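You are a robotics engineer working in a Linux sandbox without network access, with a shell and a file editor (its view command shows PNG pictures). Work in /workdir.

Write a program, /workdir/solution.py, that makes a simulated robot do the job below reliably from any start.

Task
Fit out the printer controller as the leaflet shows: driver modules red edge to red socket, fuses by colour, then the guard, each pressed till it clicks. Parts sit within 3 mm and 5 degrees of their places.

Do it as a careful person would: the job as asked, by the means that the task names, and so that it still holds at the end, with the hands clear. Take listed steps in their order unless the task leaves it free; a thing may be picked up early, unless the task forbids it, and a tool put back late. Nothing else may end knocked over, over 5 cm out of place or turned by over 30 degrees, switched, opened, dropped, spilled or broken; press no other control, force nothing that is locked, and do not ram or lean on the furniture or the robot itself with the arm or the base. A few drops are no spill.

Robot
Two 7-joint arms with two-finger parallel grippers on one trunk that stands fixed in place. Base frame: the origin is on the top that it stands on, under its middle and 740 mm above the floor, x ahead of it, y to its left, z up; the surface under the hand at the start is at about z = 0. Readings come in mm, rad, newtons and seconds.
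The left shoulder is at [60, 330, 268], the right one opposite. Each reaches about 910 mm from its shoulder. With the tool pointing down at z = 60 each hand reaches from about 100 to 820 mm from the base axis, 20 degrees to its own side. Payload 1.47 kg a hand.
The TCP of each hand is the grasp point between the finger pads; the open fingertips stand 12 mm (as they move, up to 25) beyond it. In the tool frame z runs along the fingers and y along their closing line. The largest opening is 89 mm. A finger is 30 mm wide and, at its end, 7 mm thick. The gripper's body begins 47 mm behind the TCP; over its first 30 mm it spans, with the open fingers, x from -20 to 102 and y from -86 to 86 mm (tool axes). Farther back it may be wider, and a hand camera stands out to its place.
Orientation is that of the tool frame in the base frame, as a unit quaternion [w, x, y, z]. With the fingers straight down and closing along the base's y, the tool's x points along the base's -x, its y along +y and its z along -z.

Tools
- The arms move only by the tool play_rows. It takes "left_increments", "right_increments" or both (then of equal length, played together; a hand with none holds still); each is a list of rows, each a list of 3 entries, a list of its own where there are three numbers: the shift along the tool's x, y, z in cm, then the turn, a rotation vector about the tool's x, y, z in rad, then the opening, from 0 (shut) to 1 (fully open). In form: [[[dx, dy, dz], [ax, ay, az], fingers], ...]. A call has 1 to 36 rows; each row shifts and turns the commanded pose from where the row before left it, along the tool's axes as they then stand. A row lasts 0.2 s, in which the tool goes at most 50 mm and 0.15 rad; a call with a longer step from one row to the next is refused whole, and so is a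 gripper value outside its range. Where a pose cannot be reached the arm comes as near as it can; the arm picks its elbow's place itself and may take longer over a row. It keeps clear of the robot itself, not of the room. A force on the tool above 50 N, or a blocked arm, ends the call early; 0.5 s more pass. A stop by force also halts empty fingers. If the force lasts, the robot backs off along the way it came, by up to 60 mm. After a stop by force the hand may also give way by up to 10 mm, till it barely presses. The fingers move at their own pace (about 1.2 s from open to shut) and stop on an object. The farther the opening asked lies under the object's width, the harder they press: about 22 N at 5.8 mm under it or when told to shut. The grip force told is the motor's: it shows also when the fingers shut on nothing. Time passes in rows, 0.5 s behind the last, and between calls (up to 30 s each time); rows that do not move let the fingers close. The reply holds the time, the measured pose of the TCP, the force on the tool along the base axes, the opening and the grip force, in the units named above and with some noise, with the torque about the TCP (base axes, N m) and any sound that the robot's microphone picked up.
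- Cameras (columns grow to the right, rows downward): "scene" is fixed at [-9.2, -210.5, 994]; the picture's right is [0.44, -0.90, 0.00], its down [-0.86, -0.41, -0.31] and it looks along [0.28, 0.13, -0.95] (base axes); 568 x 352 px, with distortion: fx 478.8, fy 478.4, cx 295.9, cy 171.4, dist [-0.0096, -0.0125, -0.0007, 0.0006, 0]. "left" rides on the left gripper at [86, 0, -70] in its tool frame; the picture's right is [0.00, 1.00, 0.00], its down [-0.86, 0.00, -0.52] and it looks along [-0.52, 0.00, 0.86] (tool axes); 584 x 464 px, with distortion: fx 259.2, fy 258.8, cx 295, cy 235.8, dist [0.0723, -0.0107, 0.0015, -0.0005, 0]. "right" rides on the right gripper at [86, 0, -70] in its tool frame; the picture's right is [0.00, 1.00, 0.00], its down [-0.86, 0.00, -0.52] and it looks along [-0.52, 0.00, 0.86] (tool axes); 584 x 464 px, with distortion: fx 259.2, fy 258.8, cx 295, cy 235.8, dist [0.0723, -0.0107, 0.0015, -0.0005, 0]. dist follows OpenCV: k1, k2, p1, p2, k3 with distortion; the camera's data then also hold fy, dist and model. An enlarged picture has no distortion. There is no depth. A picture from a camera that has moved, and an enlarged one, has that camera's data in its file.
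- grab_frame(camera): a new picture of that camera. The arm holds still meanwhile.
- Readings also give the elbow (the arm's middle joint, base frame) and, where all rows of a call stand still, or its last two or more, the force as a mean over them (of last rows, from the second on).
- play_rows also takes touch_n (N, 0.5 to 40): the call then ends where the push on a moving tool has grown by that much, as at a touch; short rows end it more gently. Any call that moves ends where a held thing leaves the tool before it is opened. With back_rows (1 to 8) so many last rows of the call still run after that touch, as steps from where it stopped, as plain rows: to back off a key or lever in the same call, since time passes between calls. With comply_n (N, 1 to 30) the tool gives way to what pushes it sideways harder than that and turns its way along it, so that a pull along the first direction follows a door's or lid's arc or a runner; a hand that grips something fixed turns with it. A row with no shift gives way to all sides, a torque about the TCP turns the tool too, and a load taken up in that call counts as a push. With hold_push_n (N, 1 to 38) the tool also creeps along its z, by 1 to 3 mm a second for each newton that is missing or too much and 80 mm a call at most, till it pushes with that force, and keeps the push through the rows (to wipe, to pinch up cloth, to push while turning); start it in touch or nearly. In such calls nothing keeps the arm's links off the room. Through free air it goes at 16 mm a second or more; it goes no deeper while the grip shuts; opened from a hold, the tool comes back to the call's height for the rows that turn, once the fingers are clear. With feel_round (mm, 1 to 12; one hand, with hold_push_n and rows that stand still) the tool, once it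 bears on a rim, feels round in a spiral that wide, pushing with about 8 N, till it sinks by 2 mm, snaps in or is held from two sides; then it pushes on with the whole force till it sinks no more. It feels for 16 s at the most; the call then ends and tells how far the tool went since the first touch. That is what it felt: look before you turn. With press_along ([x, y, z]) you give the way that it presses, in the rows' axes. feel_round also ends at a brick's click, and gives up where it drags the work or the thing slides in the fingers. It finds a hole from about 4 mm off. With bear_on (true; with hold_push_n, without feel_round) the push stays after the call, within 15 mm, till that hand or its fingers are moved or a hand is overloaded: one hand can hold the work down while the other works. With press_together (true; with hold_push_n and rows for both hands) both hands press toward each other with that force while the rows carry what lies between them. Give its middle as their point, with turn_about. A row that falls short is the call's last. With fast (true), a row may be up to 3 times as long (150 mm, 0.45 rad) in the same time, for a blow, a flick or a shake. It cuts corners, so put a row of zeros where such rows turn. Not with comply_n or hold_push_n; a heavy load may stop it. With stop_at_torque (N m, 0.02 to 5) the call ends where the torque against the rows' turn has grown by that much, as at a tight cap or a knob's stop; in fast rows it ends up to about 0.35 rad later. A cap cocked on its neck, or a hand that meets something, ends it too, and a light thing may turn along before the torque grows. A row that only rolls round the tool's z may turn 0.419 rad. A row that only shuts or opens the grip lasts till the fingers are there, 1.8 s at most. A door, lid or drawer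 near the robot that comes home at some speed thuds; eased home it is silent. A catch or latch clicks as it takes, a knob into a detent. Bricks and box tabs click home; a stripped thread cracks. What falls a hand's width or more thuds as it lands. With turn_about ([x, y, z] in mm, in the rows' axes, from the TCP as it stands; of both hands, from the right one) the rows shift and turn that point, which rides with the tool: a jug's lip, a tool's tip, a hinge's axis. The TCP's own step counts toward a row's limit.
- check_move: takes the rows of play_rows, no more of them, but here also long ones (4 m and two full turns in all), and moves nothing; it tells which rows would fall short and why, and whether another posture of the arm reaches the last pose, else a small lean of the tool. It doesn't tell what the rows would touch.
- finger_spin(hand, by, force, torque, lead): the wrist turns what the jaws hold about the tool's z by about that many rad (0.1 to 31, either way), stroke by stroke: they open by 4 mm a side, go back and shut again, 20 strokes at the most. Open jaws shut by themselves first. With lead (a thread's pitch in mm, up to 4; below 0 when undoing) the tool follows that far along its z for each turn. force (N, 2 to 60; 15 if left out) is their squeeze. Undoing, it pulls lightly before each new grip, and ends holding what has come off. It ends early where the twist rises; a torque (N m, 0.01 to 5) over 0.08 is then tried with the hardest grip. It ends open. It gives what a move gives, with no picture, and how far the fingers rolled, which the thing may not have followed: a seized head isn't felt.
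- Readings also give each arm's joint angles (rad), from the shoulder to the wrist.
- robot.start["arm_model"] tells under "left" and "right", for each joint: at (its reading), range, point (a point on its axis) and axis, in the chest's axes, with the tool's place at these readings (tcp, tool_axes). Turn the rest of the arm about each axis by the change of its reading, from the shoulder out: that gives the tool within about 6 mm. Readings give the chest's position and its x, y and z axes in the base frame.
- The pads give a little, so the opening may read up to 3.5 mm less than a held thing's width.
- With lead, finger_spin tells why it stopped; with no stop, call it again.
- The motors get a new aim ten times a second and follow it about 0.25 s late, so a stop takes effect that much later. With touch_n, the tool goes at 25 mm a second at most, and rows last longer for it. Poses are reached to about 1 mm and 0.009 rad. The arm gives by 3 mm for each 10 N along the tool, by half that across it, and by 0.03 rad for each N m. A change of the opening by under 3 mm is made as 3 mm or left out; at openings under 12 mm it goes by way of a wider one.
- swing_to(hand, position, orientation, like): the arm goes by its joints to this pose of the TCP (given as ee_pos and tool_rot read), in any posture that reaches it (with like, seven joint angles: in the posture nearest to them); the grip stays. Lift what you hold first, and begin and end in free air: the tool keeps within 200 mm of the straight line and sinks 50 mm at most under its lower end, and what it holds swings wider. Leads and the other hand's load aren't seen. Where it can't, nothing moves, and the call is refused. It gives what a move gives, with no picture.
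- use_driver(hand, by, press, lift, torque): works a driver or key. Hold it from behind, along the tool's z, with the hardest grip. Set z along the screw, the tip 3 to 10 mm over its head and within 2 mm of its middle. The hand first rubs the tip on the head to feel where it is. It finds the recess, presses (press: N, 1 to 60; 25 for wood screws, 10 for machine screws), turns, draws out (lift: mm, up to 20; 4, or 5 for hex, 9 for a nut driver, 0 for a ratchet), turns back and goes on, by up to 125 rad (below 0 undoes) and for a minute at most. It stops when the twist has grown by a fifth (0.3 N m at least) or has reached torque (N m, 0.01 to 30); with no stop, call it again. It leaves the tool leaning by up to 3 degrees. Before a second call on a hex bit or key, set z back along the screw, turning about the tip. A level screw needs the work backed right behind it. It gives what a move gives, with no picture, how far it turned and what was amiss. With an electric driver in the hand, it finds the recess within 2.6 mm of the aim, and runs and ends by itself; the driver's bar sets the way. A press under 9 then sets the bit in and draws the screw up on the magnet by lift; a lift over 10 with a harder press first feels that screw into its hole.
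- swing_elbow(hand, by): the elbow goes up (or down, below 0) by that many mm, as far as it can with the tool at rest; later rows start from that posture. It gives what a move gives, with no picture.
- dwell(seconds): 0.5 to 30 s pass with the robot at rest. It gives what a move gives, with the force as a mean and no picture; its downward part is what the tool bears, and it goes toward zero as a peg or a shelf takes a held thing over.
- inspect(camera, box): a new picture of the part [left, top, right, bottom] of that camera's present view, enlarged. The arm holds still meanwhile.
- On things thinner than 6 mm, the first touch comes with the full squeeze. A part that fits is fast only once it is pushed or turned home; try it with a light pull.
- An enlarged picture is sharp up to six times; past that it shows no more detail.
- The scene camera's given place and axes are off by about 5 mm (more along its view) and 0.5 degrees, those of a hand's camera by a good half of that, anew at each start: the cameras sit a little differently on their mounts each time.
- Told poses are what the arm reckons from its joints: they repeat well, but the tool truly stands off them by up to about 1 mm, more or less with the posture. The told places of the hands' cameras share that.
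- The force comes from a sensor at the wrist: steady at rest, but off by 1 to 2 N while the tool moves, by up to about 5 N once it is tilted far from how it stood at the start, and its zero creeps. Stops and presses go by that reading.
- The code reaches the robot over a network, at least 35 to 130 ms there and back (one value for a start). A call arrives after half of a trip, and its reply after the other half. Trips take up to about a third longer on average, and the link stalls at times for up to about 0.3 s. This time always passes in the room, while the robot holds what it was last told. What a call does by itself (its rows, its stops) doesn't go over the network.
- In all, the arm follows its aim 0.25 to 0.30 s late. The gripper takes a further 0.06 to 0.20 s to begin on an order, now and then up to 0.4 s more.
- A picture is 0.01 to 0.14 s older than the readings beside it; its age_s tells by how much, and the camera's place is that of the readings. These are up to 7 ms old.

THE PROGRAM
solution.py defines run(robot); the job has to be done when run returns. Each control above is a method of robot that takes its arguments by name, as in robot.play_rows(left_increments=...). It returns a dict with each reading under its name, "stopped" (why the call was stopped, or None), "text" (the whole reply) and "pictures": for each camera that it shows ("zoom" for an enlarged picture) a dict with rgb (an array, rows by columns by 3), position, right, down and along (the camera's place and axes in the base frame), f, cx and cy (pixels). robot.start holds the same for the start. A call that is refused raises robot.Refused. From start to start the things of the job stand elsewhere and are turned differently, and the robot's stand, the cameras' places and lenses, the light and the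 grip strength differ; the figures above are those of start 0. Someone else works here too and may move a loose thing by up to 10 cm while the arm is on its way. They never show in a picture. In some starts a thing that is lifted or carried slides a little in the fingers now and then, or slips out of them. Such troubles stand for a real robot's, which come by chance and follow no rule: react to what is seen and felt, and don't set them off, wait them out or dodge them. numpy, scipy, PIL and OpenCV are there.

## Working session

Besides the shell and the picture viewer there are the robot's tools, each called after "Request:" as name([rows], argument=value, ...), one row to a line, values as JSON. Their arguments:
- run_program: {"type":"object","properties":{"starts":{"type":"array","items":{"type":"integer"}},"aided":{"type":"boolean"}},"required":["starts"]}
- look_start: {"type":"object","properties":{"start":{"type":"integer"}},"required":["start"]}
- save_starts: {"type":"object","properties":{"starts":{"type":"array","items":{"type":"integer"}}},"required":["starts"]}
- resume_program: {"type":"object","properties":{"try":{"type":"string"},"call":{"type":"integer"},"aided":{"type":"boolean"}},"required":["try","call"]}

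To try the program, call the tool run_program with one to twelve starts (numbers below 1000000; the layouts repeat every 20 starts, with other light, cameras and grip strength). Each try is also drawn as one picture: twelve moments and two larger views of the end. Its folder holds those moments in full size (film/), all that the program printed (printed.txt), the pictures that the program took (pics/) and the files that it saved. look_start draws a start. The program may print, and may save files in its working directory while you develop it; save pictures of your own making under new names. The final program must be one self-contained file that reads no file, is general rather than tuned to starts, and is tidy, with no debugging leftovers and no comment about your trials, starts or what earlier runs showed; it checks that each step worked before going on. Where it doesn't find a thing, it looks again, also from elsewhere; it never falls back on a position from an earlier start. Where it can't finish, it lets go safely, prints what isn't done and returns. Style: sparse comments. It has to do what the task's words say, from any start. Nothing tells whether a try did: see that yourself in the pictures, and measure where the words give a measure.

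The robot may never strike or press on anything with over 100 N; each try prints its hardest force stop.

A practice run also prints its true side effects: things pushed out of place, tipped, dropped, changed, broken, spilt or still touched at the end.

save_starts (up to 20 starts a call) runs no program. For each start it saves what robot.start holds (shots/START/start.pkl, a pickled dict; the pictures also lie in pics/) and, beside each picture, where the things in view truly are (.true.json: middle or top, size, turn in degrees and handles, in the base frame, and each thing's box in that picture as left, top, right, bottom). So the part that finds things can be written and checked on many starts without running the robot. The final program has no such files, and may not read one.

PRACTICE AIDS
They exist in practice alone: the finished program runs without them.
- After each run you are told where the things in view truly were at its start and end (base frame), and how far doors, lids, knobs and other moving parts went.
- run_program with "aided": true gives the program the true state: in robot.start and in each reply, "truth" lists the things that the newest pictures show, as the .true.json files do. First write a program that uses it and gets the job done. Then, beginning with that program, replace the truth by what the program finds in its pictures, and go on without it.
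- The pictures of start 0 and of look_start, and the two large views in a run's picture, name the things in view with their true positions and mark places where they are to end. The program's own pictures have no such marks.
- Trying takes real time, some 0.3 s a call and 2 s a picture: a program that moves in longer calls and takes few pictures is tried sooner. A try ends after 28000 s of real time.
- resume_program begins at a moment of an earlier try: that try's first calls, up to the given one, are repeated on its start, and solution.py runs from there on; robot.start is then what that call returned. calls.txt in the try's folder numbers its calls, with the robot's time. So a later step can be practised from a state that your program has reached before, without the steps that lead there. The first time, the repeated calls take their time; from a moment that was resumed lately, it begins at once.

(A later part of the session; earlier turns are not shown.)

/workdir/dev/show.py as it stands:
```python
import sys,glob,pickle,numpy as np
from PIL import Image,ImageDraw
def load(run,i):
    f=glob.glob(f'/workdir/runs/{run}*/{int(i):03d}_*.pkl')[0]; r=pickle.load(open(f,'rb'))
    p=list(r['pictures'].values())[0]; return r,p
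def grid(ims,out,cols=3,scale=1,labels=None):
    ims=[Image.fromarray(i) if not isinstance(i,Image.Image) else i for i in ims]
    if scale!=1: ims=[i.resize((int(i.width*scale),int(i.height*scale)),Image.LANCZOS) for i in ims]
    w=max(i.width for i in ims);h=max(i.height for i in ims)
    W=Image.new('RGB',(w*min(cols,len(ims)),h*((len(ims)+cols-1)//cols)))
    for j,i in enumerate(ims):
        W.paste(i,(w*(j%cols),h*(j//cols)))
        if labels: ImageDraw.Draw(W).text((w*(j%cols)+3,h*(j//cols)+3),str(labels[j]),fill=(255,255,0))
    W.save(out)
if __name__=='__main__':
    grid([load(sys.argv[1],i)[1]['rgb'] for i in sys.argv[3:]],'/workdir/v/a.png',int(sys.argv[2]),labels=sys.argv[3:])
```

```bash
cd /workdir/dev; cat p4_arm.py; cat p5_task.py
```

```text
# ---------------------------------------------------------------- arms

DOWN = np.diag([-1.0, 1, -1])
LENS, SIGHT = np.array([86.0, 0, -70]), unit(np.array([-0.518, 0, 0.8555]))
MOUNT = pose(np.c_[Y, np.cross(SIGHT, Y), SIGHT], LENS)
WIDEST = 88.9


def fingertip(width):
    """How far the fingertips stand beyond the TCP."""
    return (55 ** 2 - (width / 2 - 9) ** 2) ** 0.5 - 30


def finger_boxes(width, opening):
    """The room that the fingers take up between two openings."""
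    tip = fingertip(width)
    return np.array([box for side in (-1, 1) for box in (
        [0, side * ((width + opening) / 4 + 3.5), tip - 19, 15, (opening - width) / 4 + 3.5, 19],
        [0, side * (opening / 2 + 11), tip - 27, 9, 4.5, 20])])


def hand_boxes(width, opening):
    return np.vstack([finger_boxes(width, opening), [0, 0, -41, 24, opening / 2 + 46, 37],
                      [62, 0, -76, 42, 30, 17], [0, 0, -165, 45, 58, 88]])


class Arm:
    def __init__(self, robot, side):
        self.robot, self.side, self.sign = robot, side, 1 if side == "left" else -1
        self.shoulder = np.array([60, 330 * self.sign, 268])
        self.mount, self.gains, self.opening, self.clicks = MOUNT, None, WIDEST, 0
        self.read(robot.start)
        self.aim = self.pose

    def read(self, reply):
        self.reply, self.stopped = reply, reply.get("stopped")
        value = {key[len(self.side) + 1:]: reply[key] for key in reply if key.startswith(self.side + "_")}
        self.pose = pose(Rotation.from_quat(np.roll(value["tool_rot"], -1)).as_matrix(), value["ee_pos"])
        self.width, self.force = value["width"], np.array(value["wrist_force"])
        self.clicks += "snap" in str(reply.get("heard"))

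    def heading(self, points):
        out = points - self.shoulder
        return np.arctan2(out[..., 1], out[..., 0])

    def posture(self, tools):
        """The tool's lean as a rotation vector, and its twist: 0 with the camera away from the shoulder."""
        lean = align(-Z, tools[..., :3, 2])
        side = np.einsum("...ji,...j->...i", lean, tools[..., :3, 0])
        twist = np.arctan2(side[..., 1], side[..., 0]) - self.heading(tools[..., :3, 3])
        return turn_vector(lean), (twist + np.pi) % (2 * np.pi) - np.pi

    def tool(self, points, twist, lean=0 * Z):
        return pose(turn(lean) @ turn(np.multiply.outer(self.heading(points) + twist + np.pi, Z)) @ DOWN, points)

    def clearance(self, tools, boxes, obstacles, cap=3.0):
        """As clearance, with the wrist, which stands out towards the shoulder."""
        back = tools[:, :3, 3] - 247 * tools[:, :3, 2]
        inward = unit((self.shoulder - back) * (1, 1, 0)) @ EYE
        inward = np.einsum("nij,nj->ni", align(-Z, tools[:, :3, 2]), inward)
        wrists = pose(tools[:, :3, :3], back + 76 * inward)
        return np.minimum(clearance(tools, boxes, obstacles, cap),
                          clearance(wrists, np.array([[0, 0, 0, 48, 48, 48.0]]), obstacles, cap))

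    def rows(self, goals, step, swing):
        rows, T = [], self.aim
        for goal in goals:
            way, spin = goal[:3, 3] - T[:3, 3], turn_vector(T[:3, :3].T @ goal[:3, :3])
            n = int(max(norm(way) / step, norm(spin) / swing)) + 1
            for k in range(n):
                R = T[:3, :3] @ turn(spin * k / n)
                rows.append([(way @ R / n / 10).tolist(), (spin / n).tolist(), self.opening / WIDEST])
            T = goal
        return rows

    def still(self, count):
        return [[[0, 0, 0], [0, 0, 0], self.opening / WIDEST]] * count

    def play(self, rows, **options):
        for k in range(0, len(rows), 36):
            self.read(self.robot.play_rows(**{self.side + "_increments": rows[k:k + 36]}, **options))
            if self.stopped:
                break
        return not self.stopped

    def move(self, *goals, step=40, swing=0.14, **options):
        """Plays rows through the goals. The aim follows the pose that the robot was told to hold."""
        start = self.aim
        self.play(self.rows(goals, step, swing) + self.still(2), **options)
        self.aim = goals[-1]
        if self.stopped:
            way = unit(goals[-1][:3, 3] - start[:3, 3])
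            self.aim = shift(way * (way @ (self.pose - self.aim)[:3, 3])) @ self.aim
        off, turned = apart(self.aim, self.pose)
        if (off > 1.8 or turned > 0.9) and (self.stopped or norm(self.force) < 6):
            self.aim = self.pose
        return not self.stopped and off < 5

    def jaws(self, opening):
        self.opening = float(np.clip(opening, 0, WIDEST))
        return self.play(self.still(4))

    def reaches(self, *goals):
        reply = self.robot.check_move(**{self.side + "_increments": self.rows(goals, 400, 0.8)})
        return not reply.get(self.side + " hand would fall short")

    def zoom(self, point, span):
        """An enlarged picture that spans about that many mm round the point."""
        eye = self.pose @ self.mount
        q = apply(inv(eye), point)
        size = np.array([584, 464])
        half = np.clip(span / 2 / q[2] * 259 / 232, 1 / 6, 0.84) * size / 2
        flat = q[:2] / q[2]
        middle = np.clip(flat * (1 + 0.07 * min(flat @ flat, 1.5)) * 259 + size / 2, half, size - half)
        box = np.r_[middle - half, middle + half].round().astype(int).tolist()
        picture = self.robot.inspect(camera=self.side, box=box)["pictures"]["zoom"]
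        if self.gains is None:
            self.gains = balance(View(picture, eye, 1, []))
        return View(picture, eye, self.gains, [(self.pose, hand_boxes(self.width, self.width)[:5])])


def calibrate(tools, sightings):
    """The camera's mount and the controller's pose, from its poses as seen from several tool poses."""
    points = grid((-60, 60), (-30, 30), (0, 9))
    first = tools[0] @ MOUNT @ sightings[0]

    def unpack(x):
        return MOUNT @ pose(turn(x[3:6] / 100), x[:3]), nudge(first, x[6:] / (1, 1, 1, 100, 100, 100), 0 * Z)

    def misses(x):
        mount, T = unpack(x)
        gaps = [apply(at @ mount @ seen, points) - apply(T, points) for at, seen in zip(tools, sightings)]
        return np.r_[np.ravel(gaps) / 0.5, x[:3] / 3, x[3:6] / 1.2, (T - LYING[CONTROLLER])[2] * (300, 300, 0, 3)]

    fit = least_squares(misses, np.zeros(12), loss="soft_l1")
    return *unpack(fit.x), np.sqrt(np.mean(fit.fun[:-10] ** 2)) / 2


# ---------------------------------------------------------------- grips

Grip = collections.namedtuple("Grip", "hold opening pose")


@functools.cache
def grips(model, index):
    """For one of the model's holds: poses of the part in the tool frame, and how poor each grip is."""
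    hold = model.holds[index]
    tip, spins = fingertip(hold.size[hold.axis]), turn(np.outer(rad(np.arange(0, 360, 5)), Y))
    turns = np.concatenate([spins, HALF_TURN[:3, :3] @ spins]) @ align(EYE[hold.axis], Y)
    offsets = grid((-15, -12, -9, -5, 0, 5, 9, 12, 15), [0], tip - np.arange(-5, 10, 0.75))
    face = grid(*[[0] if k == hold.axis else np.linspace(-0.45, 0.45, 8) for k in range(3)]) * hold.size
    face = (face @ turns.transpose(0, 2, 1))[:, None] + offsets[:, None]
    patch = (ramp(15 - np.abs(face[..., 0]), 0, 1) * ramp(tip - face[..., 2], 0, 1)).mean(-1)
    poses = pose(turns[:, None], offsets - (turns @ hold.centre)[:, None])
    costs = hold.cost + 1.5 * (1 - patch) ** 2 + 0.01 * np.abs(offsets[:, 0])
    return poses[patch > 0.16], costs[patch > 0.16]


def backed_off(tools, by):
    """The tool poses moved as nearly upwards as the plane of the pads allows."""
    closing = tools[..., :3, 1]
    return shift(unit(Z - closing * closing[..., 2:]) * by) @ tools


def centred(T, hold):
    """A part's pose in the tool frame after the jaws have squared and centred it."""
    axis = T[:3, hold.axis]
    T = nudge(T, np.r_[0, 0, 0, turn_vector(align(axis, Y * np.sign(axis[1])))], hold.centre)
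    return shift(-Y * apply(T, hold.centre)[1]) @ T


def levelled(T, hold):
    """A part's pose with a hold's axis made level, where it nearly is: the jaws will square it."""
    axis = T[:3, hold.axis]
    return nudge(T, np.r_[0, 0, 0, turn_vector(align(axis, axis * (1, 1, abs(axis[2]) > 0.14)))], hold.centre)


# ---------------------------------------------------------------- the job

class Trouble(Exception):
    """Something is not as planned or as last seen."""


STATIONS = {"left": [(270, 0, -120), (330, 250, 0), (330, -160, 0), (400, 60, 90), (240, 180, -90)],
            "right": [(290, -340, 150), (330, -520, 0), (330, -170, 60), (400, -380, -60)]}
PARKING = {"left": (260, 600, 340), "right": (230, -660, 340)}


class Scene:
    """What is known of the table, and how an arm moves over it and looks at it."""

    def __init__(self, robot):
        self.left, self.right = Arm(robot, "left"), Arm(robot, "right")
        self.arm, self.big, self.loose, self.fitted, self.held = self.right, {}, [], [], None

    def things(self):
        return [*self.big.values(), *self.loose, *self.fitted]

    def obstacles(self, without=None):
        return [TABLE] + [(t.pose, t.model.bulk) for t in self.things() if t is not without]

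    def sights(self, views, thing=None):
        """The views with all other things in the way."""
        shapes = [t.shape for t in self.things() + [self.held] if t and t is not thing]
        return [view.past(shapes) for view in views]

    def missing(self):
        models = [model for model, _ in STEPS]
        for thing in filter(None, self.loose + self.fitted + [self.held]):
            models.remove(thing.model)
        return [model for model in dict.fromkeys(models) if (model is GUARD) == (self.arm is self.right)]

    def route(self, start, goal, load=None):
        """Tool poses that lead from over one pose to over another, above all that stands on the table."""
        arm, share = self.arm, np.linspace(0, 1, 25)
        (lean, twist), (last_lean, last_twist) = arm.posture(start), arm.posture(goal)
        line = arm.tool(start[:3, 3] + np.outer(share, (goal - start)[:3, 3]),
                        twist + share * (last_twist - twist), lean + np.outer(share, last_lean - lean))
        hand = hand_boxes(0, arm.opening + 10)
        load = load or self.held
        low = lowest(line, hand)
        if load:
            low = np.minimum(low, lowest(line @ load.local, load.model.bulk))
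        obstacles = [thing.shape for thing in self.big.values()]
        for floor in (95, 140, 200, 290) if LEAFLET in self.big else (290,):
            way = raised(line, np.maximum(floor - low, 0))
            if arm.clearance(way, hand, obstacles, 15).min() > 14 and (
                    not load or clearance(way @ load.local, load.model.bulk, obstacles, 15).min() > 14):
                return list(way[::3])
        return None

    def go(self, *goals, **options):
        if not self.arm.move(*goals, **options):
            raise Trouble(f"the {self.arm.side} arm was stopped: {self.arm.stopped or 'out of reach'}")

    def travel(self, goal):
        """Goes to the goal, feeling its way where that lies low. False if there is no way there."""
        way = self.route(self.arm.aim, goal)
        if not way or not self.arm.reaches(*way, goal):
            return False
        self.go(*way, step=30 if self.held else 45)
        if apart(way[-1], goal)[0] > 0.5:
            self.go(goal, step=5, touch_n=5)
        return True

    def use(self, arm):
        """Parks the arm at work and takes up the other."""
        if arm is not self.arm:
            self.arm.opening = WIDEST
            spot = np.array(PARKING[self.arm.side], float)
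            if not any(self.travel(self.arm.tool(spot, rad(twist))) for twist in (90 * -self.arm.sign, 0, 90 * self.arm.sign)):
                raise Trouble(f"the {self.arm.side} arm cannot get out of the way")
            self.arm = arm

    def glimpses(self, point, span, distance, thing=None):
        """Pictures of a point from one side after another."""
        arm, shapes = self.arm, [t.shape for t in self.things() if t is not thing]
        if not self.held:
            arm.opening = WIDEST
        for twist in rad([-95, 10, 110, -45, 60, -140, 145]) * arm.sign:
            goal = arm.tool(point, twist) @ shift(-LENS - SIGHT * distance)
            way = unit(apply(goal, LENS) - point)
            if first_hit((point + 10 * way)[None], way[None], shapes)[0] > distance and self.travel(goal):
                yield arm.zoom(point, span)

    def overviews(self):
        """Wide pictures from one station after another, once the big things have been found in them."""
        arm, views = self.arm, []
        unseen = [CONTROLLER, LEAFLET, BOARD] if arm is self.left else [CONTROLLER]
        for x, y, twist in STATIONS[arm.side]:
            if self.travel(arm.tool(np.array([x, y, 330.0]), rad(twist))):
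                views += [arm.zoom((x, y + side * arm.sign, 0), 380) for side in (130, -150)]
                for model in list(unseen):
                    others = [thing.shape for thing in self.big.values() if thing.model not in unseen]
                    T, share = locate(model, [view.past(others) for view in views])
                    if share > 0.45:
                        self.big.setdefault(model, Thing(model, T)).pose = T
                        unseen.remove(model)
                if not unseen:
                    yield views
        if unseen:
            raise Trouble(f"the {unseen[0].name} is not to be seen")

    def sight_controller(self, view):
        controller = self.big[CONTROLLER]
        views = self.sights([view], controller)
        T = climb(CONTROLLER, controller.pose, views, UPRIGHT * (2, 2, 2, 0, 0, 0.015))[0]
        T = refit(CONTROLLER, T, views, UPRIGHT * (1, 1, 2, 0, 0, 0.01), 0.75, 4,
                  reaches=(4, 3, 2, 1.3, 0.8, 0.5), free=UPRIGHT)[0]
        return fit_edges(CONTROLLER, T, views, (1, 0.7, 0.5, 0.5, 0.5))

    def calibrate(self):
        """Finds how the hand's camera sits on its mount by looking at the controller from several sides."""
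        next(self.overviews())
        arm, controller, tools, sightings = self.arm, self.big[CONTROLLER], [], []
        for view in self.glimpses(controller.centre, 170, 215, controller):
            T, share = self.sight_controller(view)
            if share > 0.6:
                tools.append(arm.pose)
                sightings.append(inv(view.pose) @ T)
            if len(tools) >= 3:
                mount, T, scatter = calibrate(tools, sightings)
                if scatter < 0.15 * len(tools):
                    arm.mount, controller.pose = mount, T
                    return
        raise Trouble("the controller does not look the same from all sides")

    def coloured(self):
        """The known shapes whose colours could be taken for a part's."""
        return [(t.pose, grown(t.model.solid[2 * (t.model is CONTROLLER):], 12 if t.model is LEAFLET else 2))
                for t in self.things() + [self.held] if t and t.model is not BOARD]

    def examine(self, near):
        """Measures the part that lies near a point and adds it to the loose ones."""
        views = []
        for view in self.glimpses(near, 130 if self.arm is self.right else 70, 215):
            views += self.sights([view])
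            if len(views) < 2:
                continue
            spots = {model: spot(views, model.colour, near, self.coloured()) for model in self.missing()}
            finds = {model: find_part(model, at, views) for model, (at, amount) in spots.items() if amount > 0.04}
            if not finds and len(views) > 2:
                return False
            model = max(finds, key=lambda model: merit(finds[model]), default=None)
            if model and finds[model][1] > 0.9 - 0.1 * len(views):
                self.loose.append(Thing(model, finds[model][0]))
                return True
        return False

    def survey(self, model):
        """Forgets the loose parts and finds them anew, looking on till one of the model is among them."""
        self.loose, visited = [], []
        if self.arm.mount is MOUNT:
            self.calibrate()
        for views in self.overviews():
            ground = [TABLE, self.big[BOARD].shape, self.big[CONTROLLER].shape]
            while self.missing():
                colours = {"orange"} if self.arm is self.right else {"blue", "gold", "red"}
                blobs = [blob for view in views for colour in colours for blob in view.blobs(colour, self.coloured(), ground)
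                         if all(norm(blob[1] - point) > 9 for point in visited)]
                if not blobs or len(visited) > 20:
                    break
                visited.append(max(blobs, key=lambda blob: blob[0])[1])
                self.examine(visited[-1])
            if any(thing and thing.model is model for thing in self.loose + [self.held]):
                return
        raise Trouble(f"no {model.name} is to be seen")
```

```bash
cd /workdir/dev; cat p6_job.py; cat x_common.py x6.py x7.py lg.sh t_common.py t_parts.py t_plan.py pics.py
```

```text
SEAT, STAND, LAY = "seat", "stand", "lay"
SPOTS = grid(np.arange(300, 481, 45), np.arange(150, 421, 45), [0])


class Job(Scene):
    """Takes each part to its seat, by way of the table or a fuse stand where it has to be turned."""

    def places(self, model, seat, aim, without=None):
        """Poses in which a part may be left."""
        if aim == SEAT:
            return self.big[CONTROLLER].pose @ shift(seat) @ np.array(model.turns)
        others = [t.shape for t in self.things() if t is not without]
        if aim == STAND and "fuse" in model.name:
            poses = np.array([self.big[BOARD].pose @ shift(stand) @ T for stand in STANDS for T in model.turns])
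            return poses[clearance(raised(poses, 7), grown(model.solid, 2), others) > -1.6]
        spots = SPOTS * (1, self.arm.sign, 1)
        room = clearance(pose(EYE, spots), np.array([[0, 0, 20, 1, 1, 20.0]]), others, 170)
        middle = spots[(room - 0.3 * norm(spots - spots.mean(0), axis=1) + rng.normal(0, 4, len(spots))).argmax()]
        headings = self.arm.heading(middle) + rad(np.arange(0, 360, 30) if aim == STAND else [80, 100])
        poses = []
        for R in [EYE] if aim == STAND else model.rests:
            for heading in headings:
                T = pose(turn(Z * (heading - np.arctan2(R[1, 2], R[0, 2]))) @ R, middle)
                poses.append(raised(T, -lowest(T, model.solid)))
        return np.array(poses)

    def strain(self, tools, hand, obstacles, steepest):
        """How awkward and tight each tool pose is; inf where it will not do."""
        lean, twist = self.arm.posture(tools)
        lean, twist = np.degrees(norm(lean, axis=-1)), np.degrees(np.abs(twist))
        costs = np.where((lean < steepest) & (twist < 155), 0.2 * (lean / 60) ** 2 + 0.2 * (twist / 155) ** 4, np.inf)
        for rise, least, weight in ((0, 0, 0.01), (2.5, 0.8, 0.2), (10, 0.8, 0.05), (25, 0.8, 0.05)):
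            ok = np.isfinite(costs)
            gaps = self.arm.clearance(backed_off(tools[ok], rise), hand, obstacles)
            costs[ok] += np.where(gaps > least, weight * (3 - gaps), np.inf)
        return costs

    def options(self, part, seat, aim):
        """Grips by which a loose part can be picked up and left as aimed: cost, grip and place."""
        model, obstacles = part.model, self.obstacles(part)
        places, steepest = self.places(model, seat, aim, part), 6 if aim == SEAT else 62
        for (index, hold), (spare, extra) in itertools.product(enumerate(model.holds), ((9, 0), (4.5, 0.3))):
            if aim == SEAT and not hold.for_pressing or not len(places):
                continue
            poses, costs = grips(model, index)
            width = hold.size[hold.axis]
            hand = hand_boxes(width, width + spare)
            ok = (places[:, 2, :3] @ poses[:, 2, :3].T).min(0) < -np.cos(rad(steepest))
            poses, costs = poses[ok], costs[ok] + extra
            picks = levelled(part.pose, hold) @ inv(poses)
            costs = costs + self.strain(picks, hand, obstacles + [(part.pose, hold.keep_off)], 62)
            best = np.argsort(costs + rng.normal(0, 0.05, len(costs)))[:min(150, np.isfinite(costs).sum())]
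            tools = (places[:, None] @ inv(poses[best])).reshape(-1, 4, 4)
            total = costs[best] + self.strain(tools, hand, obstacles, steepest).reshape(len(places), -1)
            for p, g in np.argwhere(np.isfinite(total)):
                yield total[p, g], part, Grip(hold, width + spare, poses[best[g]]), places[p]

    def plan(self, parts, seat, aims):
        """The part and grip that get furthest towards the seat and that the arm can carry out."""
        arm = self.arm
        for aim in aims:
            options = [option for part in parts for option in self.options(part, seat, aim)]
            options.sort(key=lambda option: option[0] + rng.normal(0, self.doubt))
            refused = []
            for cost, part, grip, place in options:
                pick, put = levelled(part.pose, grip.hold) @ inv(grip.pose), place @ inv(grip.pose)
                if cost > 2.4 and aim is not aims[-1] or len(refused) > 20:
                    break
                if any(max(*apart(pick, a), *apart(put, b)) < 25 for a, b in refused[::-1]):
                    continue
                arm.opening = grip.opening
                there, on = self.route(arm.aim, pick), self.route(pick, put, Thing(part.model, grip.pose))
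                if there and on and arm.reaches(*there, pick, *on, put):
                    return part, grip, aim
                refused.append((pick, put))
        return None

    def pick(self, part, grip):
        arm, model, hold = self.arm, part.model, grip.hold
        arm.opening = grip.opening
        if not self.travel(backed_off(levelled(part.pose, hold) @ inv(grip.pose), 25)):
            raise Trouble(f"there is no way to the {model.name}")
        views = self.sights([arm.zoom(part.centre, 45 if model is not GUARD else 90)], part)
        part.pose, share = refit(model, part.pose, views, np.eye(6) * (0.7, 0.7, 0.7, 0.01, 0.01, 0.01), 0.7, firmness=5)
        if share < 0.4:
            raise Trouble(f"the {model.name} is no longer where it was")
        goal, width = levelled(part.pose, hold) @ inv(grip.pose), hold.size[hold.axis]
        gap = clearance(goal[None], finger_boxes(width, grip.opening), self.obstacles(part))[0]
        self.steer(backed_off(goal, 10))
        self.sink(backed_off(arm.aim, -10 - (gap + 1 if gap < 2 else 0)))
        if apart(arm.pose, goal)[0] > 3.2:
            raise Trouble(f"the fingers met something on their way to the {model.name}")
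        arm.jaws(width - 10)
        self.loose.remove(part)
        if not -3.5 < arm.width - width < 1.5:
            arm.jaws(grip.opening)
            raise Trouble(f"the fingers did not close squarely on the {model.name}")
        self.held = Thing(model, arm.pose @ centred(inv(arm.pose) @ part.pose, hold), arm)
        self.grip = grip
        self.go(backed_off(arm.aim, 25), step=5)
        self.go(raised(arm.aim, 20), step=10)
        self.check_held()

    def steer(self, goal):
        """Moves to a near goal and makes up for what the arm falls short of it."""
        self.go(goal, step=4, touch_n=4)
        if apart(self.arm.pose, goal)[0] > 0.6:
            self.go(shift((goal - self.arm.pose)[:3, 3]) @ self.arm.aim, step=4, touch_n=4)

    def sink(self, goal):
        """Moves slowly to the goal or to a touch, and tells whether there was one."""
        self.arm.move(goal, step=1, touch_n=3.5)
        return bool(self.arm.stopped)

    def check_held(self, views=None):
        """Measures anew how the part lies in the fingers."""
        arm, part, hold = self.arm, self.held, self.grip.hold
        if arm.width > hold.size[hold.axis] - 4:
            views = self.sights(views or [arm.zoom(part.centre, 45 if part.model is not GUARD else 250)], part)
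            T, share = refit(part.model, part.pose, views, np.eye(6) * (0.5, 0.5, 0.5, 0.02, 0.02, 0.02), 0.8, firmness=3)
            if share < 0.7:
                slid = [settle(part.model, part.pose, views, size)[:2] for size in (0.7, 1, 1.5, 2)]
                T, share = max([(T, share + 0.05)] + slid, key=lambda fit: fit[1])
            if share > 0.45:
                part.pose = T
                return
        raise Trouble(f"the {part.model.name} does not lie in the fingers as it should")

    def let_go(self):
        arm = self.arm
        arm.jaws(max(self.grip.opening, arm.width + 4))
        self.held = None
        self.go(backed_off(arm.aim, 25), step=5)

    def line_up(self, base, place):
        """Brings the held part just over its place on a big thing, judging both in the same pictures."""
        arm, part, local = self.arm, self.held, inv(base.pose) @ place
        for look in range(5):
            points = [(apply(part.pose, point), span) for point, span in part.model.sights]
            views = [arm.zoom(point - Z * 12 * (look == 0), span) for point, span in points
                     if len(points) == 1 or norm(point - apply(arm.pose, LENS)) < 160]
            self.check_held(views)
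            base.pose, share = refit(base.model, base.pose, self.sights(views, base), np.eye(6) * (0.8, 0.8, 0.3, 0, 0, 0.005),
                                     0.6, reaches=(2, 1.3, 0.8, 0.5, 0.4), free=UPRIGHT, firmness=3)
            if share < 0.4:
                raise Trouble(f"the {base.model.name} is no longer where it was")
            over = raised(base.pose @ local, part.model.prongs + 3)
            miss = (over - part.pose)[:3, 3]
            if look and (norm(miss[:2]) < 0.35 and apart(over, part.pose)[1] < 1 or look == 4):
                return base.pose @ local
            self.go(over @ inv(part.pose) @ arm.aim, step=4, touch_n=4)

    def height_over(self, place):
        return (self.held.pose - place)[2, 3]

    def lay(self, place):
        self.sink(raised(self.arm.aim, -self.height_over(place) - 3))
        if self.height_over(place) > 4:
            raise Trouble(f"the {self.held.model.name} met something as it was set down")
        near = self.held.centre
        self.let_go()
        if not self.examine(near):
            raise Trouble("the part is not where it was set down")

    def stand_fuse(self, place):
        for offset in (0, 0.7, -0.7, 1.4, -1.4):
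            place = self.line_up(self.big[BOARD], place)
            self.go(shift(place[:3, 1] * offset) @ self.arm.aim)
            self.sink(raised(self.arm.aim, -self.height_over(place) - 0.5))
            if self.height_over(place) < 2:
                near = self.held.centre
                self.let_go()
                if not self.examine(near):
                    raise Trouble("the fuse is not in its stand")
                return
            self.go(raised(self.arm.aim, 6), step=3)
        raise Trouble("the fuse does not go into the stand")

    def press_home(self, place):
        arm, part, controller = self.arm, self.held, self.big[CONTROLLER]
        for _ in range(3):
            place, clicks = self.line_up(controller, place), arm.clicks
            self.sink(raised(arm.aim, -self.height_over(place) - 1))
            arm.play(arm.still(10), hold_push_n=20, feel_round=2.5)
            arm.aim = arm.pose
            if arm.clicks > clicks:
                self.let_go()
                self.fitted.append(Thing(part.model, place, controller))
                return
            self.go(raised(arm.aim, part.model.prongs + 6), step=3)
        raise Trouble(f"the {part.model.name} does not click home")

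    def deliver(self, seat, aims):
        """Leaves the held part as far on its way as the grip allows."""
        arm, part = self.arm, self.held
        hand = hand_boxes(arm.width, self.grip.opening)
        for aim in aims:
            places = self.places(part.model, seat, aim)
            tools = places @ inv(part.local)
            costs = self.strain(raised(tools, 1), hand, self.obstacles(), 12 if aim == SEAT else 68)
            for k in np.argsort(costs)[:np.isfinite(costs).sum()]:
                way = self.route(arm.aim, tools[k])
                if way and arm.reaches(*way, tools[k]) and self.travel(raised(tools[k], part.model.prongs + 22)):
                    if aim == SEAT:
                        return self.press_home(places[k])
                    if aim == STAND and "fuse" in part.model.name:
                        return self.stand_fuse(places[k])
                    self.check_held()
                    self.steer(raised(places[k], 6) @ inv(part.local))
                    return self.lay(places[k])
        raise Trouble(f"there is nowhere to put the {part.model.name}")

    def fit(self, model, seat):
        count, self.doubt = len(self.fitted), 0.01
        for _ in range(8):
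            parts = [part for part in self.loose if part.model is model]
            if not parts:
                self.survey(model)
                continue
            plan = self.plan(parts, seat, [SEAT, STAND, LAY])
            if not plan:
                raise Trouble(f"the {model.name} cannot be gripped where it lies")
            part, grip, aim = plan
            self.pick(part, grip)
            self.deliver(seat, [SEAT, STAND, LAY][[SEAT, STAND, LAY].index(aim):])
            if len(self.fitted) > count:
                return




import pickle
_n=[0]
LOG=open('log.txt','w',buffering=1) if __import__('os').getcwd()!='/workdir/dev' else __import__('sys').stdout
def keep(name,obj):
    pickle.dump(obj,open(f'{_n[0]:03d}_{name}.pkl','wb')); _n[0]+=1
class Spy:
    def __init__(s,robot): s.r=robot; s.start=robot.start; s.Refused=robot.Refused; s.truth={}; s.last=robot.start; s.n=0; s.seen={}
    def __getattr__(s,k):
        def f(**a):
            r=getattr(s.r,k)(**a); s.n+=1
            if k in('inspect','grab_frame'):
                keep('zoom',dict(s.last,**r,camera=a['camera'])); s.truth=r.get('truth')
                for t in s.truth or []: s.seen[(t['name'],tuple(t['centre']))]=t
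            elif k!='check_move':
                s.last=r; side='left' if 'left_increments' in a or a.get('hand')=='left' else 'right'
                o={x:y for x,y in a.items() if 'increments' not in x}
                extra={k:v for k,v in r.items() if not k.startswith(('left','right','chest','truth','text','pictures','time','stopped','arm_model'))}
                print(f"[{s.n}] {side[0]} {len(a.get(side+'_increments',[]))} {o or ''} t={r['time']:.1f} p={r[side+'_ee_pos']} w={r[side+'_width']} F={r[side+'_wrist_force']} el={r[side+'_elbow'][2]:.0f} q={np.round(r[side+'_joint angles'],1).tolist()} {r['stopped'] or ''} {extra or ''}",file=LOG)
            else:
                bad=[v for x,v in r.items() if 'fall short' in x and v]
                if bad: print(f'[{s.n}] check: {str(bad)[:200]}',file=LOG)
            return r
        return f
def show(T): return f"{T[:3,3].round(2)} r{np.degrees(turn_vector(T[:3,:3])).round(2)}"
def state(j,name='state'):
    f=lambda ts:[(t.model.name,t.pose) for t in ts]
    pickle.dump(dict(big=f(j.big.values()),loose=f(j.loose),fitted=f(j.fitted),mounts={a.side:(a.mount,a.gains) for a in (j.left,j.right)}),open(name+'.pkl','wb'))
NAMES={'blue module':'blue driver module','gold module':'gold driver module','red fuse':'red blade fuse','blue fuse':'blue blade fuse','orange guard':'board guard','controller':'printer controller','board':'module board','leaflet':'controller leaflet'}
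def compare(j,r):
    out=[]
    for t in j.things():
        c=apply(t.pose,corners(np.vstack([t.model.solid,t.model.glass]))).reshape(-1,3)
        l=corners(t.model.solid).reshape(-1,3); c=apply(t.pose,(l.min(0)+l.max(0))/2)
        if t.model is LEAFLET: c=apply(t.pose,[0,148.5,0])
        if t.model in (CONTROLLER,BOARD): c=t.centre
        cand=[x for x in r.seen.values() if x['name']==NAMES[t.model.name]]
        if not cand: out.append(f'{t.model.name} ?'); continue
        x=min(cand,key=lambda x:norm(c-x['centre']))
        out.append(f"{t.model.name} {(c-x['centre']).round().astype(int).tolist()} {angle(t.pose[:3,2],Z):.0f}/{x['tilt']}")
    print('; '.join(out), '| missing',[m.name for m in j.missing()])
np.set_printoptions(suppress=True)
def trace(cls,name,fmt=lambda a,r:''):
    f=getattr(cls,name)
    def g(self,*a,**k):
        import time
        t=time.time(); print(f'> {name} z#{_n[0]}',file=LOG); r=f(self,*a,**k); print(f'< {name} {time.time()-t:.0f}s {fmt(self,a,r)}',file=LOG); return r
    setattr(cls,name,g)
def spy_fn(name,fmt):
    f=globals()[name]
    def g(*a,**k):
        r=f(*a,**k); s=fmt(a,k,r)
        if s: print('   '+s+f' zoom#{_n[0]-1}',file=LOG)
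        return r
    globals()[name]=g
spy_fn('find_part',lambda a,k,f:f'find {a[0].name} {len(a[2])} {a[1].round()} {f[1]:.2f} {f[2]:.0f}')
spy_fn('refit',lambda a,k,f:f'refit {a[0].name} {f[1]:.2f} d={(apply(f[0],a[0].centre)-apply(a[1],a[0].centre)).round(2)} {apart(f[0],a[1])[1]:.1f}deg' if k.get('firmness') else '')
spy_fn('locate',lambda a,k,f:f'locate {a[0].name} {f[1]:.2f} {f[0][:3,3].round()}')
def fplan(j,a,r):
    if not r: return 'NONE'
    part,g,aim=r; l,t=j.arm.posture(part.pose@inv(g.pose))
    s=f'{part.model.name} at {part.centre.round()} tilt {angle(part.pose[:3,2],Z):.0f} -> {aim} axis {g.hold.axis} w {g.hold.size[g.hold.axis]} open {g.opening} lean {np.degrees(norm(l)):.0f} twist {np.degrees(t):.0f} hold at {apply(g.pose,g.hold.centre).round(1)} phi {angle(g.pose[:3,2],-Z):.0f}'
    state(j,f'plan{_n[0]}'); return s
trace(Job,'plan',fplan)
for n in ('survey','pick','deliver','press_home','stand_fuse','lay','calibrate'): trace(Job,n,lambda j,a,r:'')
trace(Job,'line_up',lambda j,a,r:f'miss {(r-j.held.pose)[:3,3].round(2)} {apart(r,j.held.pose)[1]:.1f}deg')
trace(Job,'check_held',lambda j,a,r:f'G {apply(j.held.local,j.grip.hold.centre).round(1)} turned {apart(j.held.local,j.grip.pose)[1]:.1f}')
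_go=Job.__init__
def run(robot):
    import time
    r=Spy(robot); j=Job(r); t0=time.time()
    try:
        for model,seat in STEPS:
            j.use(j.right if model is GUARD else j.left)
            j.fit(model,seat)
    except Trouble as e: print('TROUBLE',e)
    state(j)
    print(f'fitted {len(j.fitted)}; {time.time()-t0:.0f}s real, {j.arm.reply["time"]:.0f}s sim, {_n[0]} pictures')
#!/bin/bash
# lg.sh RUN [tail n] : compact log
f=$(ls -d /workdir/runs/$1*|head -1)/log.txt
sed -E "s/ el=[0-9]+ q=\[[^]]*\]//; s/\{'touch_n': ([0-9.]+)\}/T\1/; s/stopped in row ([0-9]+) \((left|right) hand\):/STOP\1/; s/; the commanded pose.*//; s/the left tool went since the first touch/went/" $f | grep -v '^>' | cut -c1-${W:-190}
import sys,glob,pickle,time,os
sys.path.insert(0,'/workdir/dev')
for _p in sorted(glob.glob('/workdir/dev/p[0-9]_*.py')): exec(compile(open(_p).read(),_p,'exec'))
from show import grid as mosaic, load
def L(s,name,k=0):
    f=sorted(glob.glob(f'/workdir/runs/00[56]_start{s}/*_{name}.pkl'))
    f=[x for x in f if not '005_start30' in x][k]
    r=pickle.load(open(f,'rb')); return r,list(r['pictures'].values())[0]
def start_of(s): return pickle.load(open(sorted(glob.glob(f'/workdir/runs/00[56]_start{s}/start.pkl'))[-1],'rb'))
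def overlay(v,items,up=1,crop=None):
    im=cv2.resize((255*(np.clip(v.rgb,0,255)/255.)**0.7).astype(np.uint8),None,fx=up,fy=up,interpolation=cv2.INTER_CUBIC)
    for m,T in items:
        P=apply(T,m.contour(apply(inv(T),v.eye))[0]); P=P[v.clear(P)]
        for x,y in (v.project(P)+.5)*up-.5:
            if abs(x)<5000 and abs(y)<5000: cv2.circle(im,(int(round(x)),int(round(y))),1,(0,255,255),-1)
    if crop: 
        h,w=im.shape[:2]; im=im[int(h*crop):int(h*(1-crop)),int(w*crop):int(w*(1-crop))]
    return np.ascontiguousarray(im)
exec(open('/workdir/dev/x_common.py').read())
def toolpose(r,side='left'): return pose(Rotation.from_quat(np.roll(r[side+'_tool_rot'],-1)).as_matrix(),r[side+'_ee_pos'])
def mkview(r,p=None,side='left',mount=MOUNT,gains=1.0):
    p=p or list(r['pictures'].values())[0]; T=toolpose(r,side)
    return View(p,T@mount,gains,[(T,hand_boxes(r[side+"_width"],r[side+"_width"])[:5])])
M0=MOUNT@pose(turn(rad([0.01,-0.21,0.14])),[-0.37,1.86,1.86])
MODELS={m.name:m for m in (CONTROLLER,BOARD,LEAFLET,GUARD,BLUE_MODULE,GOLD_MODULE,RED_FUSE,BLUE_FUSE)}
class Fake:
    def __init__(s,start): s.start=start
def scene_of(run,name='state',cls=None):
    d=glob.glob(f'/workdir/runs/{run}*')[0]; st=pickle.load(open(f'{d}/{name}.pkl','rb'))
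    j=(cls or Scene)(Fake(load(run,0)[0])); j.arm=j.left
    for n,T in st['big']: j.big[MODELS[n]]=Thing(MODELS[n],T)
    for a in (j.left,j.right): a.mount,a.gains=st['mounts'][a.side]
    j.found=[Thing(MODELS[n],T) for n,T in st['loose']]
    return j
def rv(j,run,i):
    r,p=load(run,i); a=j.left if r['camera']=='left' else j.right
    return mkview(r,p,a.side,a.mount,a.gains)
def truth_near(run,i,model,T):
    l=corners(model.solid).reshape(-1,3); c=apply(T,(l.min(0)+l.max(0))/2)
    x=min([t for t in load(run,i)[0]['truth'] if 'driver' in t['name'] or 'fuse' in t['name'] or t['name']=='board guard'],key=lambda t:norm(c-t['centre']))
    good=x['name']==NAMES[model.name] and norm((c-x['centre'])-(0,0,.8))<1.8 and abs(angle(T[:3,2],Z)-x['tilt'])<3
    return good,f"{x['name']} {(c-x['centre']).round().astype(int).tolist()} {angle(T[:3,2],Z):.0f}/{x['tilt']}"
from t_common import *
import re
ims=[];lab=[]
for run in sys.argv[1:]:
    j=scene_of(run); groups={}
    for l in open(glob.glob(f'/workdir/runs/{run}*/log.txt')[0]):
        m=re.match(r'\s+find (\w+ \w+) 2 \[(.*)\].*zoom#(\d+)',l)
        if m: groups.setdefault(int(m[3]),np.array(m[2].split(),float))
    for k,near in groups.items():
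        views=j.sights([rv(j,run,i) for i in (k-1,k)])
        v=views[0]; near=v.eye+v.ray(v.size/2)*215
        t0=time.time()
        spots={m:spot(views,m.colour,near,j.coloured()) for m in j.missing()}
        finds={m:find_part(m,at,views) for m,(at,a) in spots.items() if a>.04}
        if not finds: print(run,k,'nothing',[round(a,2) for _,a in spots.values()]); continue
        m=max(finds,key=lambda m:merit(finds[m])); T,sh,sc=finds[m]
        good,txt=truth_near(run,k,m,T)
        if not good or sh<.7 or len(sys.argv)<4: print(run,k,'ok ' if good else 'BAD',m.name,f'{sh:.2f} {sc:.0f}',txt,[f'{f[1]:.2f}' for x,f in finds.items() if x is not m],f'{time.time()-t0:.1f}s')
        if not good or sh<.7: ims+=[overlay(v,[(m,T)],2,.25) for v in views]; lab+=[f'{run} {k}']*2
if ims: mosaic(ims[:16],'/workdir/v/a.png',4,.75,labels=lab)
from t_common import *
for run in sys.argv[1:]:
    j=scene_of(run,cls=Job); j.loose=j.found
    for part in j.loose:
        seat=dict(STEPS)[part.model]; line=f'{run} {part.model.name:12s} tilt {angle(part.pose[:3,2],Z):3.0f} low {lowest(part.pose,part.model.boxes):.1f}'
        for aim in (SEAT,STAND,LAY):
            t0=time.time(); o=sorted(j.options(part,seat,aim),key=lambda o:o[0])
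            if o:
                c,_,g,p=o[0]; l,t=j.arm.posture(part.pose@inv(g.pose))
                line+=f' | {aim} {c:.2f} ax{g.hold.axis} w{g.hold.size[g.hold.axis]:.0f}+{g.opening-g.hold.size[g.hold.axis]:.0f} lean {np.degrees(norm(l)):.0f} at {apply(g.pose,g.hold.centre)[[0,2]].round()} {time.time()-t0:.1f}s'
                if aim==SEAT: break
        print(line)
import sys
from show import *
ims=[];lab=[]
for a in sys.argv[3:]:
    run,ids=a.split(':')
    for i in ids.split(','): ims.append(load(run,i)[1]['rgb']); lab.append(f'{run} {i}')
grid(ims,'/workdir/v/a.png',int(sys.argv[1]),float(sys.argv[2]),lab)
```

View /workdir/start0/pics/000_scene.png

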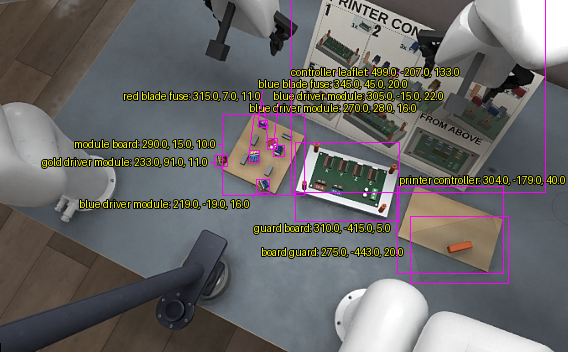

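```bash
cd /workdir; ls runs; ls runs/014_start0 | head -20; W=170 dev/lg.sh 014_start0 | tail -n 75
```

```text
002_start0
003_start0
004_start0
005_start21
005_start22
005_start23
005_start24
005_start25
005_start26
005_start27
005_start28
005_start29
005_start30
006_start30
006_start31
006_start32
006_start33
006_start34
006_start35
006_start36
006_start37
006_start38
006_start39
007_start0
008_start0
009_start0
010_start0
011_start0
012_start0
013_start0
013_start21
014_start0
014_start22
014_start23
014_start24
014_start25
014_start27
015_start0
000_zoom.pkl
001_zoom.pkl
002_zoom.pkl
003_zoom.pkl
004_zoom.pkl
005_zoom.pkl
006_zoom.pkl
007_zoom.pkl
008_zoom.pkl
009_zoom.pkl
010_zoom.pkl
011_zoom.pkl
012_zoom.pkl
013_zoom.pkl
014_zoom.pkl
015_zoom.pkl
016_zoom.pkl
017_zoom.pkl
018_zoom.pkl
019_zoom.pkl
   refit controller 0.95 d=[-0.06  0.05  0.07] 0.1deg zoom#46
[207] l 3 T4 t=371.3 p=[328.6, -191.4, 88.6] w=14.8 F=[0.1, -0.2, 0.3]  
   refit blue module 0.91 d=[-0.02 -0.   -0.  ] 0.2deg zoom#47
< check_held 0s G [-0.2  0.2 20.5] turned 0.5
   refit controller 0.95 d=[-0.06  0.02  0.03] 0.0deg zoom#47
< line_up 12s miss [-0.26  0.22 -8.76] 0.3deg
[209] l 12 T3.5 t=372.9 p=[329.0, -191.3, 86.7] w=14.8 F=[0.1, -0.4, 0.4] STOP5 the force on the tool changed by as much as was asked
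[210] l 10 {'hold_push_n': 20, 'feel_round': 2.5} t=379.0 p=[328.6, -191.4, 78.9] w=14.8 F=[0.2, -0.1, 0.5] STOP10 it sank and bears again, or is held from two sides
[211] l 4  t=380.8 p=[328.6, -191.4, 78.9] w=24.0 F=[0.0, -0.6, 0.2]  
[212] l 7  t=382.8 p=[328.5, -191.0, 103.8] w=24.0 F=[0.1, -0.3, 0.1]  
< press_home 30s 
< deliver 39s 
< plan 2s gold module at [235.  87.  13.] tilt 74 -> stand axis 1 w 20.4 open 29.4 lean 18 twist -3 hold at [-5.   0.  25.5] phi 60
[215] l 11  t=386.5 p=[245.2, 90.6, 127.5] w=29.2 F=[-0.1, -0.3, 0.0]  
[216] l 16 T5 t=390.3 p=[244.8, 90.3, 59.4] w=29.2 F=[0.0, -0.5, 0.1]  
   refit gold module 0.98 d=[ 0.25 -0.05 -0.24] 0.5deg zoom#48
[218] l 6 T4 t=392.2 p=[242.4, 88.4, 45.0] w=29.2 F=[-0.3, -0.5, 0.0]  
[219] l 3 T4 t=393.4 p=[243.2, 88.6, 43.8] w=29.2 F=[0.2, -0.6, 0.0]  
[220] l 14 T3.5 t=396.8 p=[241.0, 87.4, 32.6] w=29.2 F=[0.2, -0.3, 0.9]  
[221] l 4  t=398.6 p=[240.9, 86.9, 33.6] w=20.4 F=[-0.9, -0.9, 3.7]  
[222] l 7  t=400.6 p=[245.4, 90.6, 57.2] w=20.4 F=[0.2, -0.5, 0.0]  
[223] l 5  t=402.2 p=[245.3, 90.2, 76.7] w=20.4 F=[0.0, -0.4, 0.0]  
   refit gold module 0.58 d=[-0.51 -0.75  0.07] 2.2deg zoom#49
< check_held 1s G [-7.3 -2.5 23.6] turned 179.1
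< pick 18s 
[225] check: ["row 5, 6, 7, 8, 9, 10 (row 5: the arm would meet the robot's body; short by 4.0 mm and 0.017 rad; another posture of the arm reaches the last pose)"]
[226] check: ["row 8, 9, 10 (row 8: the arm would meet the robot's body; short by 27.0 mm and 0.227 rad; no clear posture reaches the last pose from here; it does with th
[229] l 20  t=407.4 p=[381.0, 301.7, 121.2] w=20.4 F=[0.5, 0.6, 0.4]  
[230] l 16 T5 t=411.2 p=[381.8, 301.6, 53.4] w=20.4 F=[0.2, 0.5, 0.6]  
   refit gold module 0.73 d=[-0.28  0.16  0.68] 1.9deg zoom#50
< check_held 1s G [-6.7 -2.3 23.3] turned 178.3
[232] l 8 T4 t=413.6 p=[381.4, 301.0, 31.2] w=20.4 F=[0.6, 0.5, 0.5]  
[233] l 3 T4 t=414.7 p=[381.6, 301.1, 30.4] w=20.4 F=[0.4, 0.7, 0.5]  
[234] l 12 T3.5 t=417.0 p=[381.6, 301.0, 25.6] w=20.4 F=[0.5, 0.9, 1.3] STOP8 the force on the tool changed by as much as was asked
[235] l 4  t=418.6 p=[381.7, 301.0, 25.5] w=29.6 F=[0.5, 0.5, 0.7]  
[236] l 7  t=420.6 p=[382.8, 301.8, 50.0] w=29.6 F=[0.1, 0.6, 0.4]  
[238] l 20  t=425.2 p=[384.6, 259.6, 131.4] w=88.7 F=[0.3, -0.1, 0.0]  
[241] l 19  t=429.7 p=[416.0, 284.7, 131.4] w=88.7 F=[0.0, -0.4, 0.1]  
   find gold module 2 [390. 285.  18.] 0.51 30 zoom#52
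[244] l 19  t=435.0 p=[384.6, 308.9, 131.2] w=88.7 F=[0.0, -0.2, 0.2]  
   find gold module 3 [388. 285.  18.] 0.74 43 zoom#53
< lay 22s 
< deliver 40s 
< plan 2s gold module at [388. 282.  18.] tilt 1 -> seat axis 1 w 15.0 open 24.0 lean 1 twist 120 hold at [ 0.   0.  21.7] phi 0
[248] l 11  t=440.6 p=[388.8, 280.5, 119.5] w=24.0 F=[0.0, -0.5, 0.3]  
[249] l 14 T5 t=444.0 p=[388.7, 280.5, 64.2] w=24.0 F=[0.3, -0.2, 0.2]  
   refit gold module 0.90 d=[-0.01  0.1  -0.08] 1.2deg zoom#54
[251] l 6 T4 t=445.8 p=[388.5, 281.3, 48.9] w=24.0 F=[0.1, -0.4, 0.2]  
[252] l 12 T3.5 t=448.8 p=[388.8, 281.3, 38.8] w=24.0 F=[0.0, -0.4, 0.3]  
[253] l 4  t=450.7 p=[388.8, 281.3, 38.7] w=14.8 F=[0.1, -0.3, 0.2]  
[254] l 7  t=452.7 p=[388.4, 281.2, 64.2] w=14.8 F=[0.2, -0.3, -0.2]  
[255] l 5  t=454.3 p=[388.6, 281.2, 83.6] w=14.8 F=[0.2, -0.5, 0.2]  
   refit gold module 0.93 d=[ 0.13  0.11 -0.04] 0.3deg zoom#55
< check_held 1s G [ 0.1  0.2 21.2] turned 0.5
< pick 18s 
[259] l 32  t=462.1 p=[332.0, -222.9, 131.1] w=14.8 F=[0.0, -0.3, 0.0]  
[260] l 7 T5 t=464.1 p=[333.4, -222.1, 108.8] w=14.8 F=[-0.1, -0.5, 0.0]  
   refit gold module 0.85 d=[-0.03 -0.03 -0.02] 0.2deg zoom#56
< check_held 0s G [ 0.1  0.2 21.2] turned 0.5
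   refit controller 0.95 d=[ 0.08 -0.03 -0.02] 0.1deg zoom#56
[262] l 7 T4 t=466.1 p=[333.1, -222.3, 89.6] w=14.8 F=[-0.1, -0.5, 0.3]  
   refit gold module 0.85 d=[-0.04 -0.01 -0.01] 0.3deg zoom#57
< check_held 0s G [ 0.1  0.2 21.2] turned 0.7
   refit controller 0.85 d=[-0.07  0.06  0.02] 0.2deg zoom#57
< line_up 6s miss [-0.11 -0.22 -9.09] 0.3deg
[264] l 13 T3.5 t=468.4 p=[333.9, -222.8, 86.4] w=14.8 F=[0.0, -0.4, 1.1] STOP8 the force on the tool changed by as much as was asked
[265] l 10 {'hold_push_n': 20, 'feel_round': 2.5} t=476.9 p=[332.2, -221.6, 79.6] w=14.8 F=[0.6, -0.5, 0.7] STOP10 it sank and bears again, or is held from two sides
[266] l 4  t=478.8 p=[332.2, -221.6, 79.6] w=24.0 F=[0.0, -0.5, -0.1]  
[267] l 7  t=480.7 p=[331.4, -221.3, 104.8] w=24.0 F=[0.0, -0.4, 0.1]  
< press_home 30s 
< deliver 44s 
< plan 3s red fuse at [317.  10.  12.] tilt 85 -> lay axis 0 w 19.2 open 28.2 lean 3 twist -73 hold at [ 0.  0. 24.] phi 85
[270] l 11  t=485.2 p=[316.8, 11.1, 119.2] w=28.1 F=[0.2, -0.7, 0.1]  
[271] l 14 T5 t=488.6 p=[317.5, 11.0, 60.1] w=28.1 F=[-0.1, -0.6, 0.3]  
   refit red fuse 0.36 d=[ 0.58 -1.54  1.08] 1.0deg zoom#58
```

```bash
cd /workdir; python3 dev/pics.py 3 0.8 014_start0:47,48,49,50,57,58
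```

```text
(no output)
```

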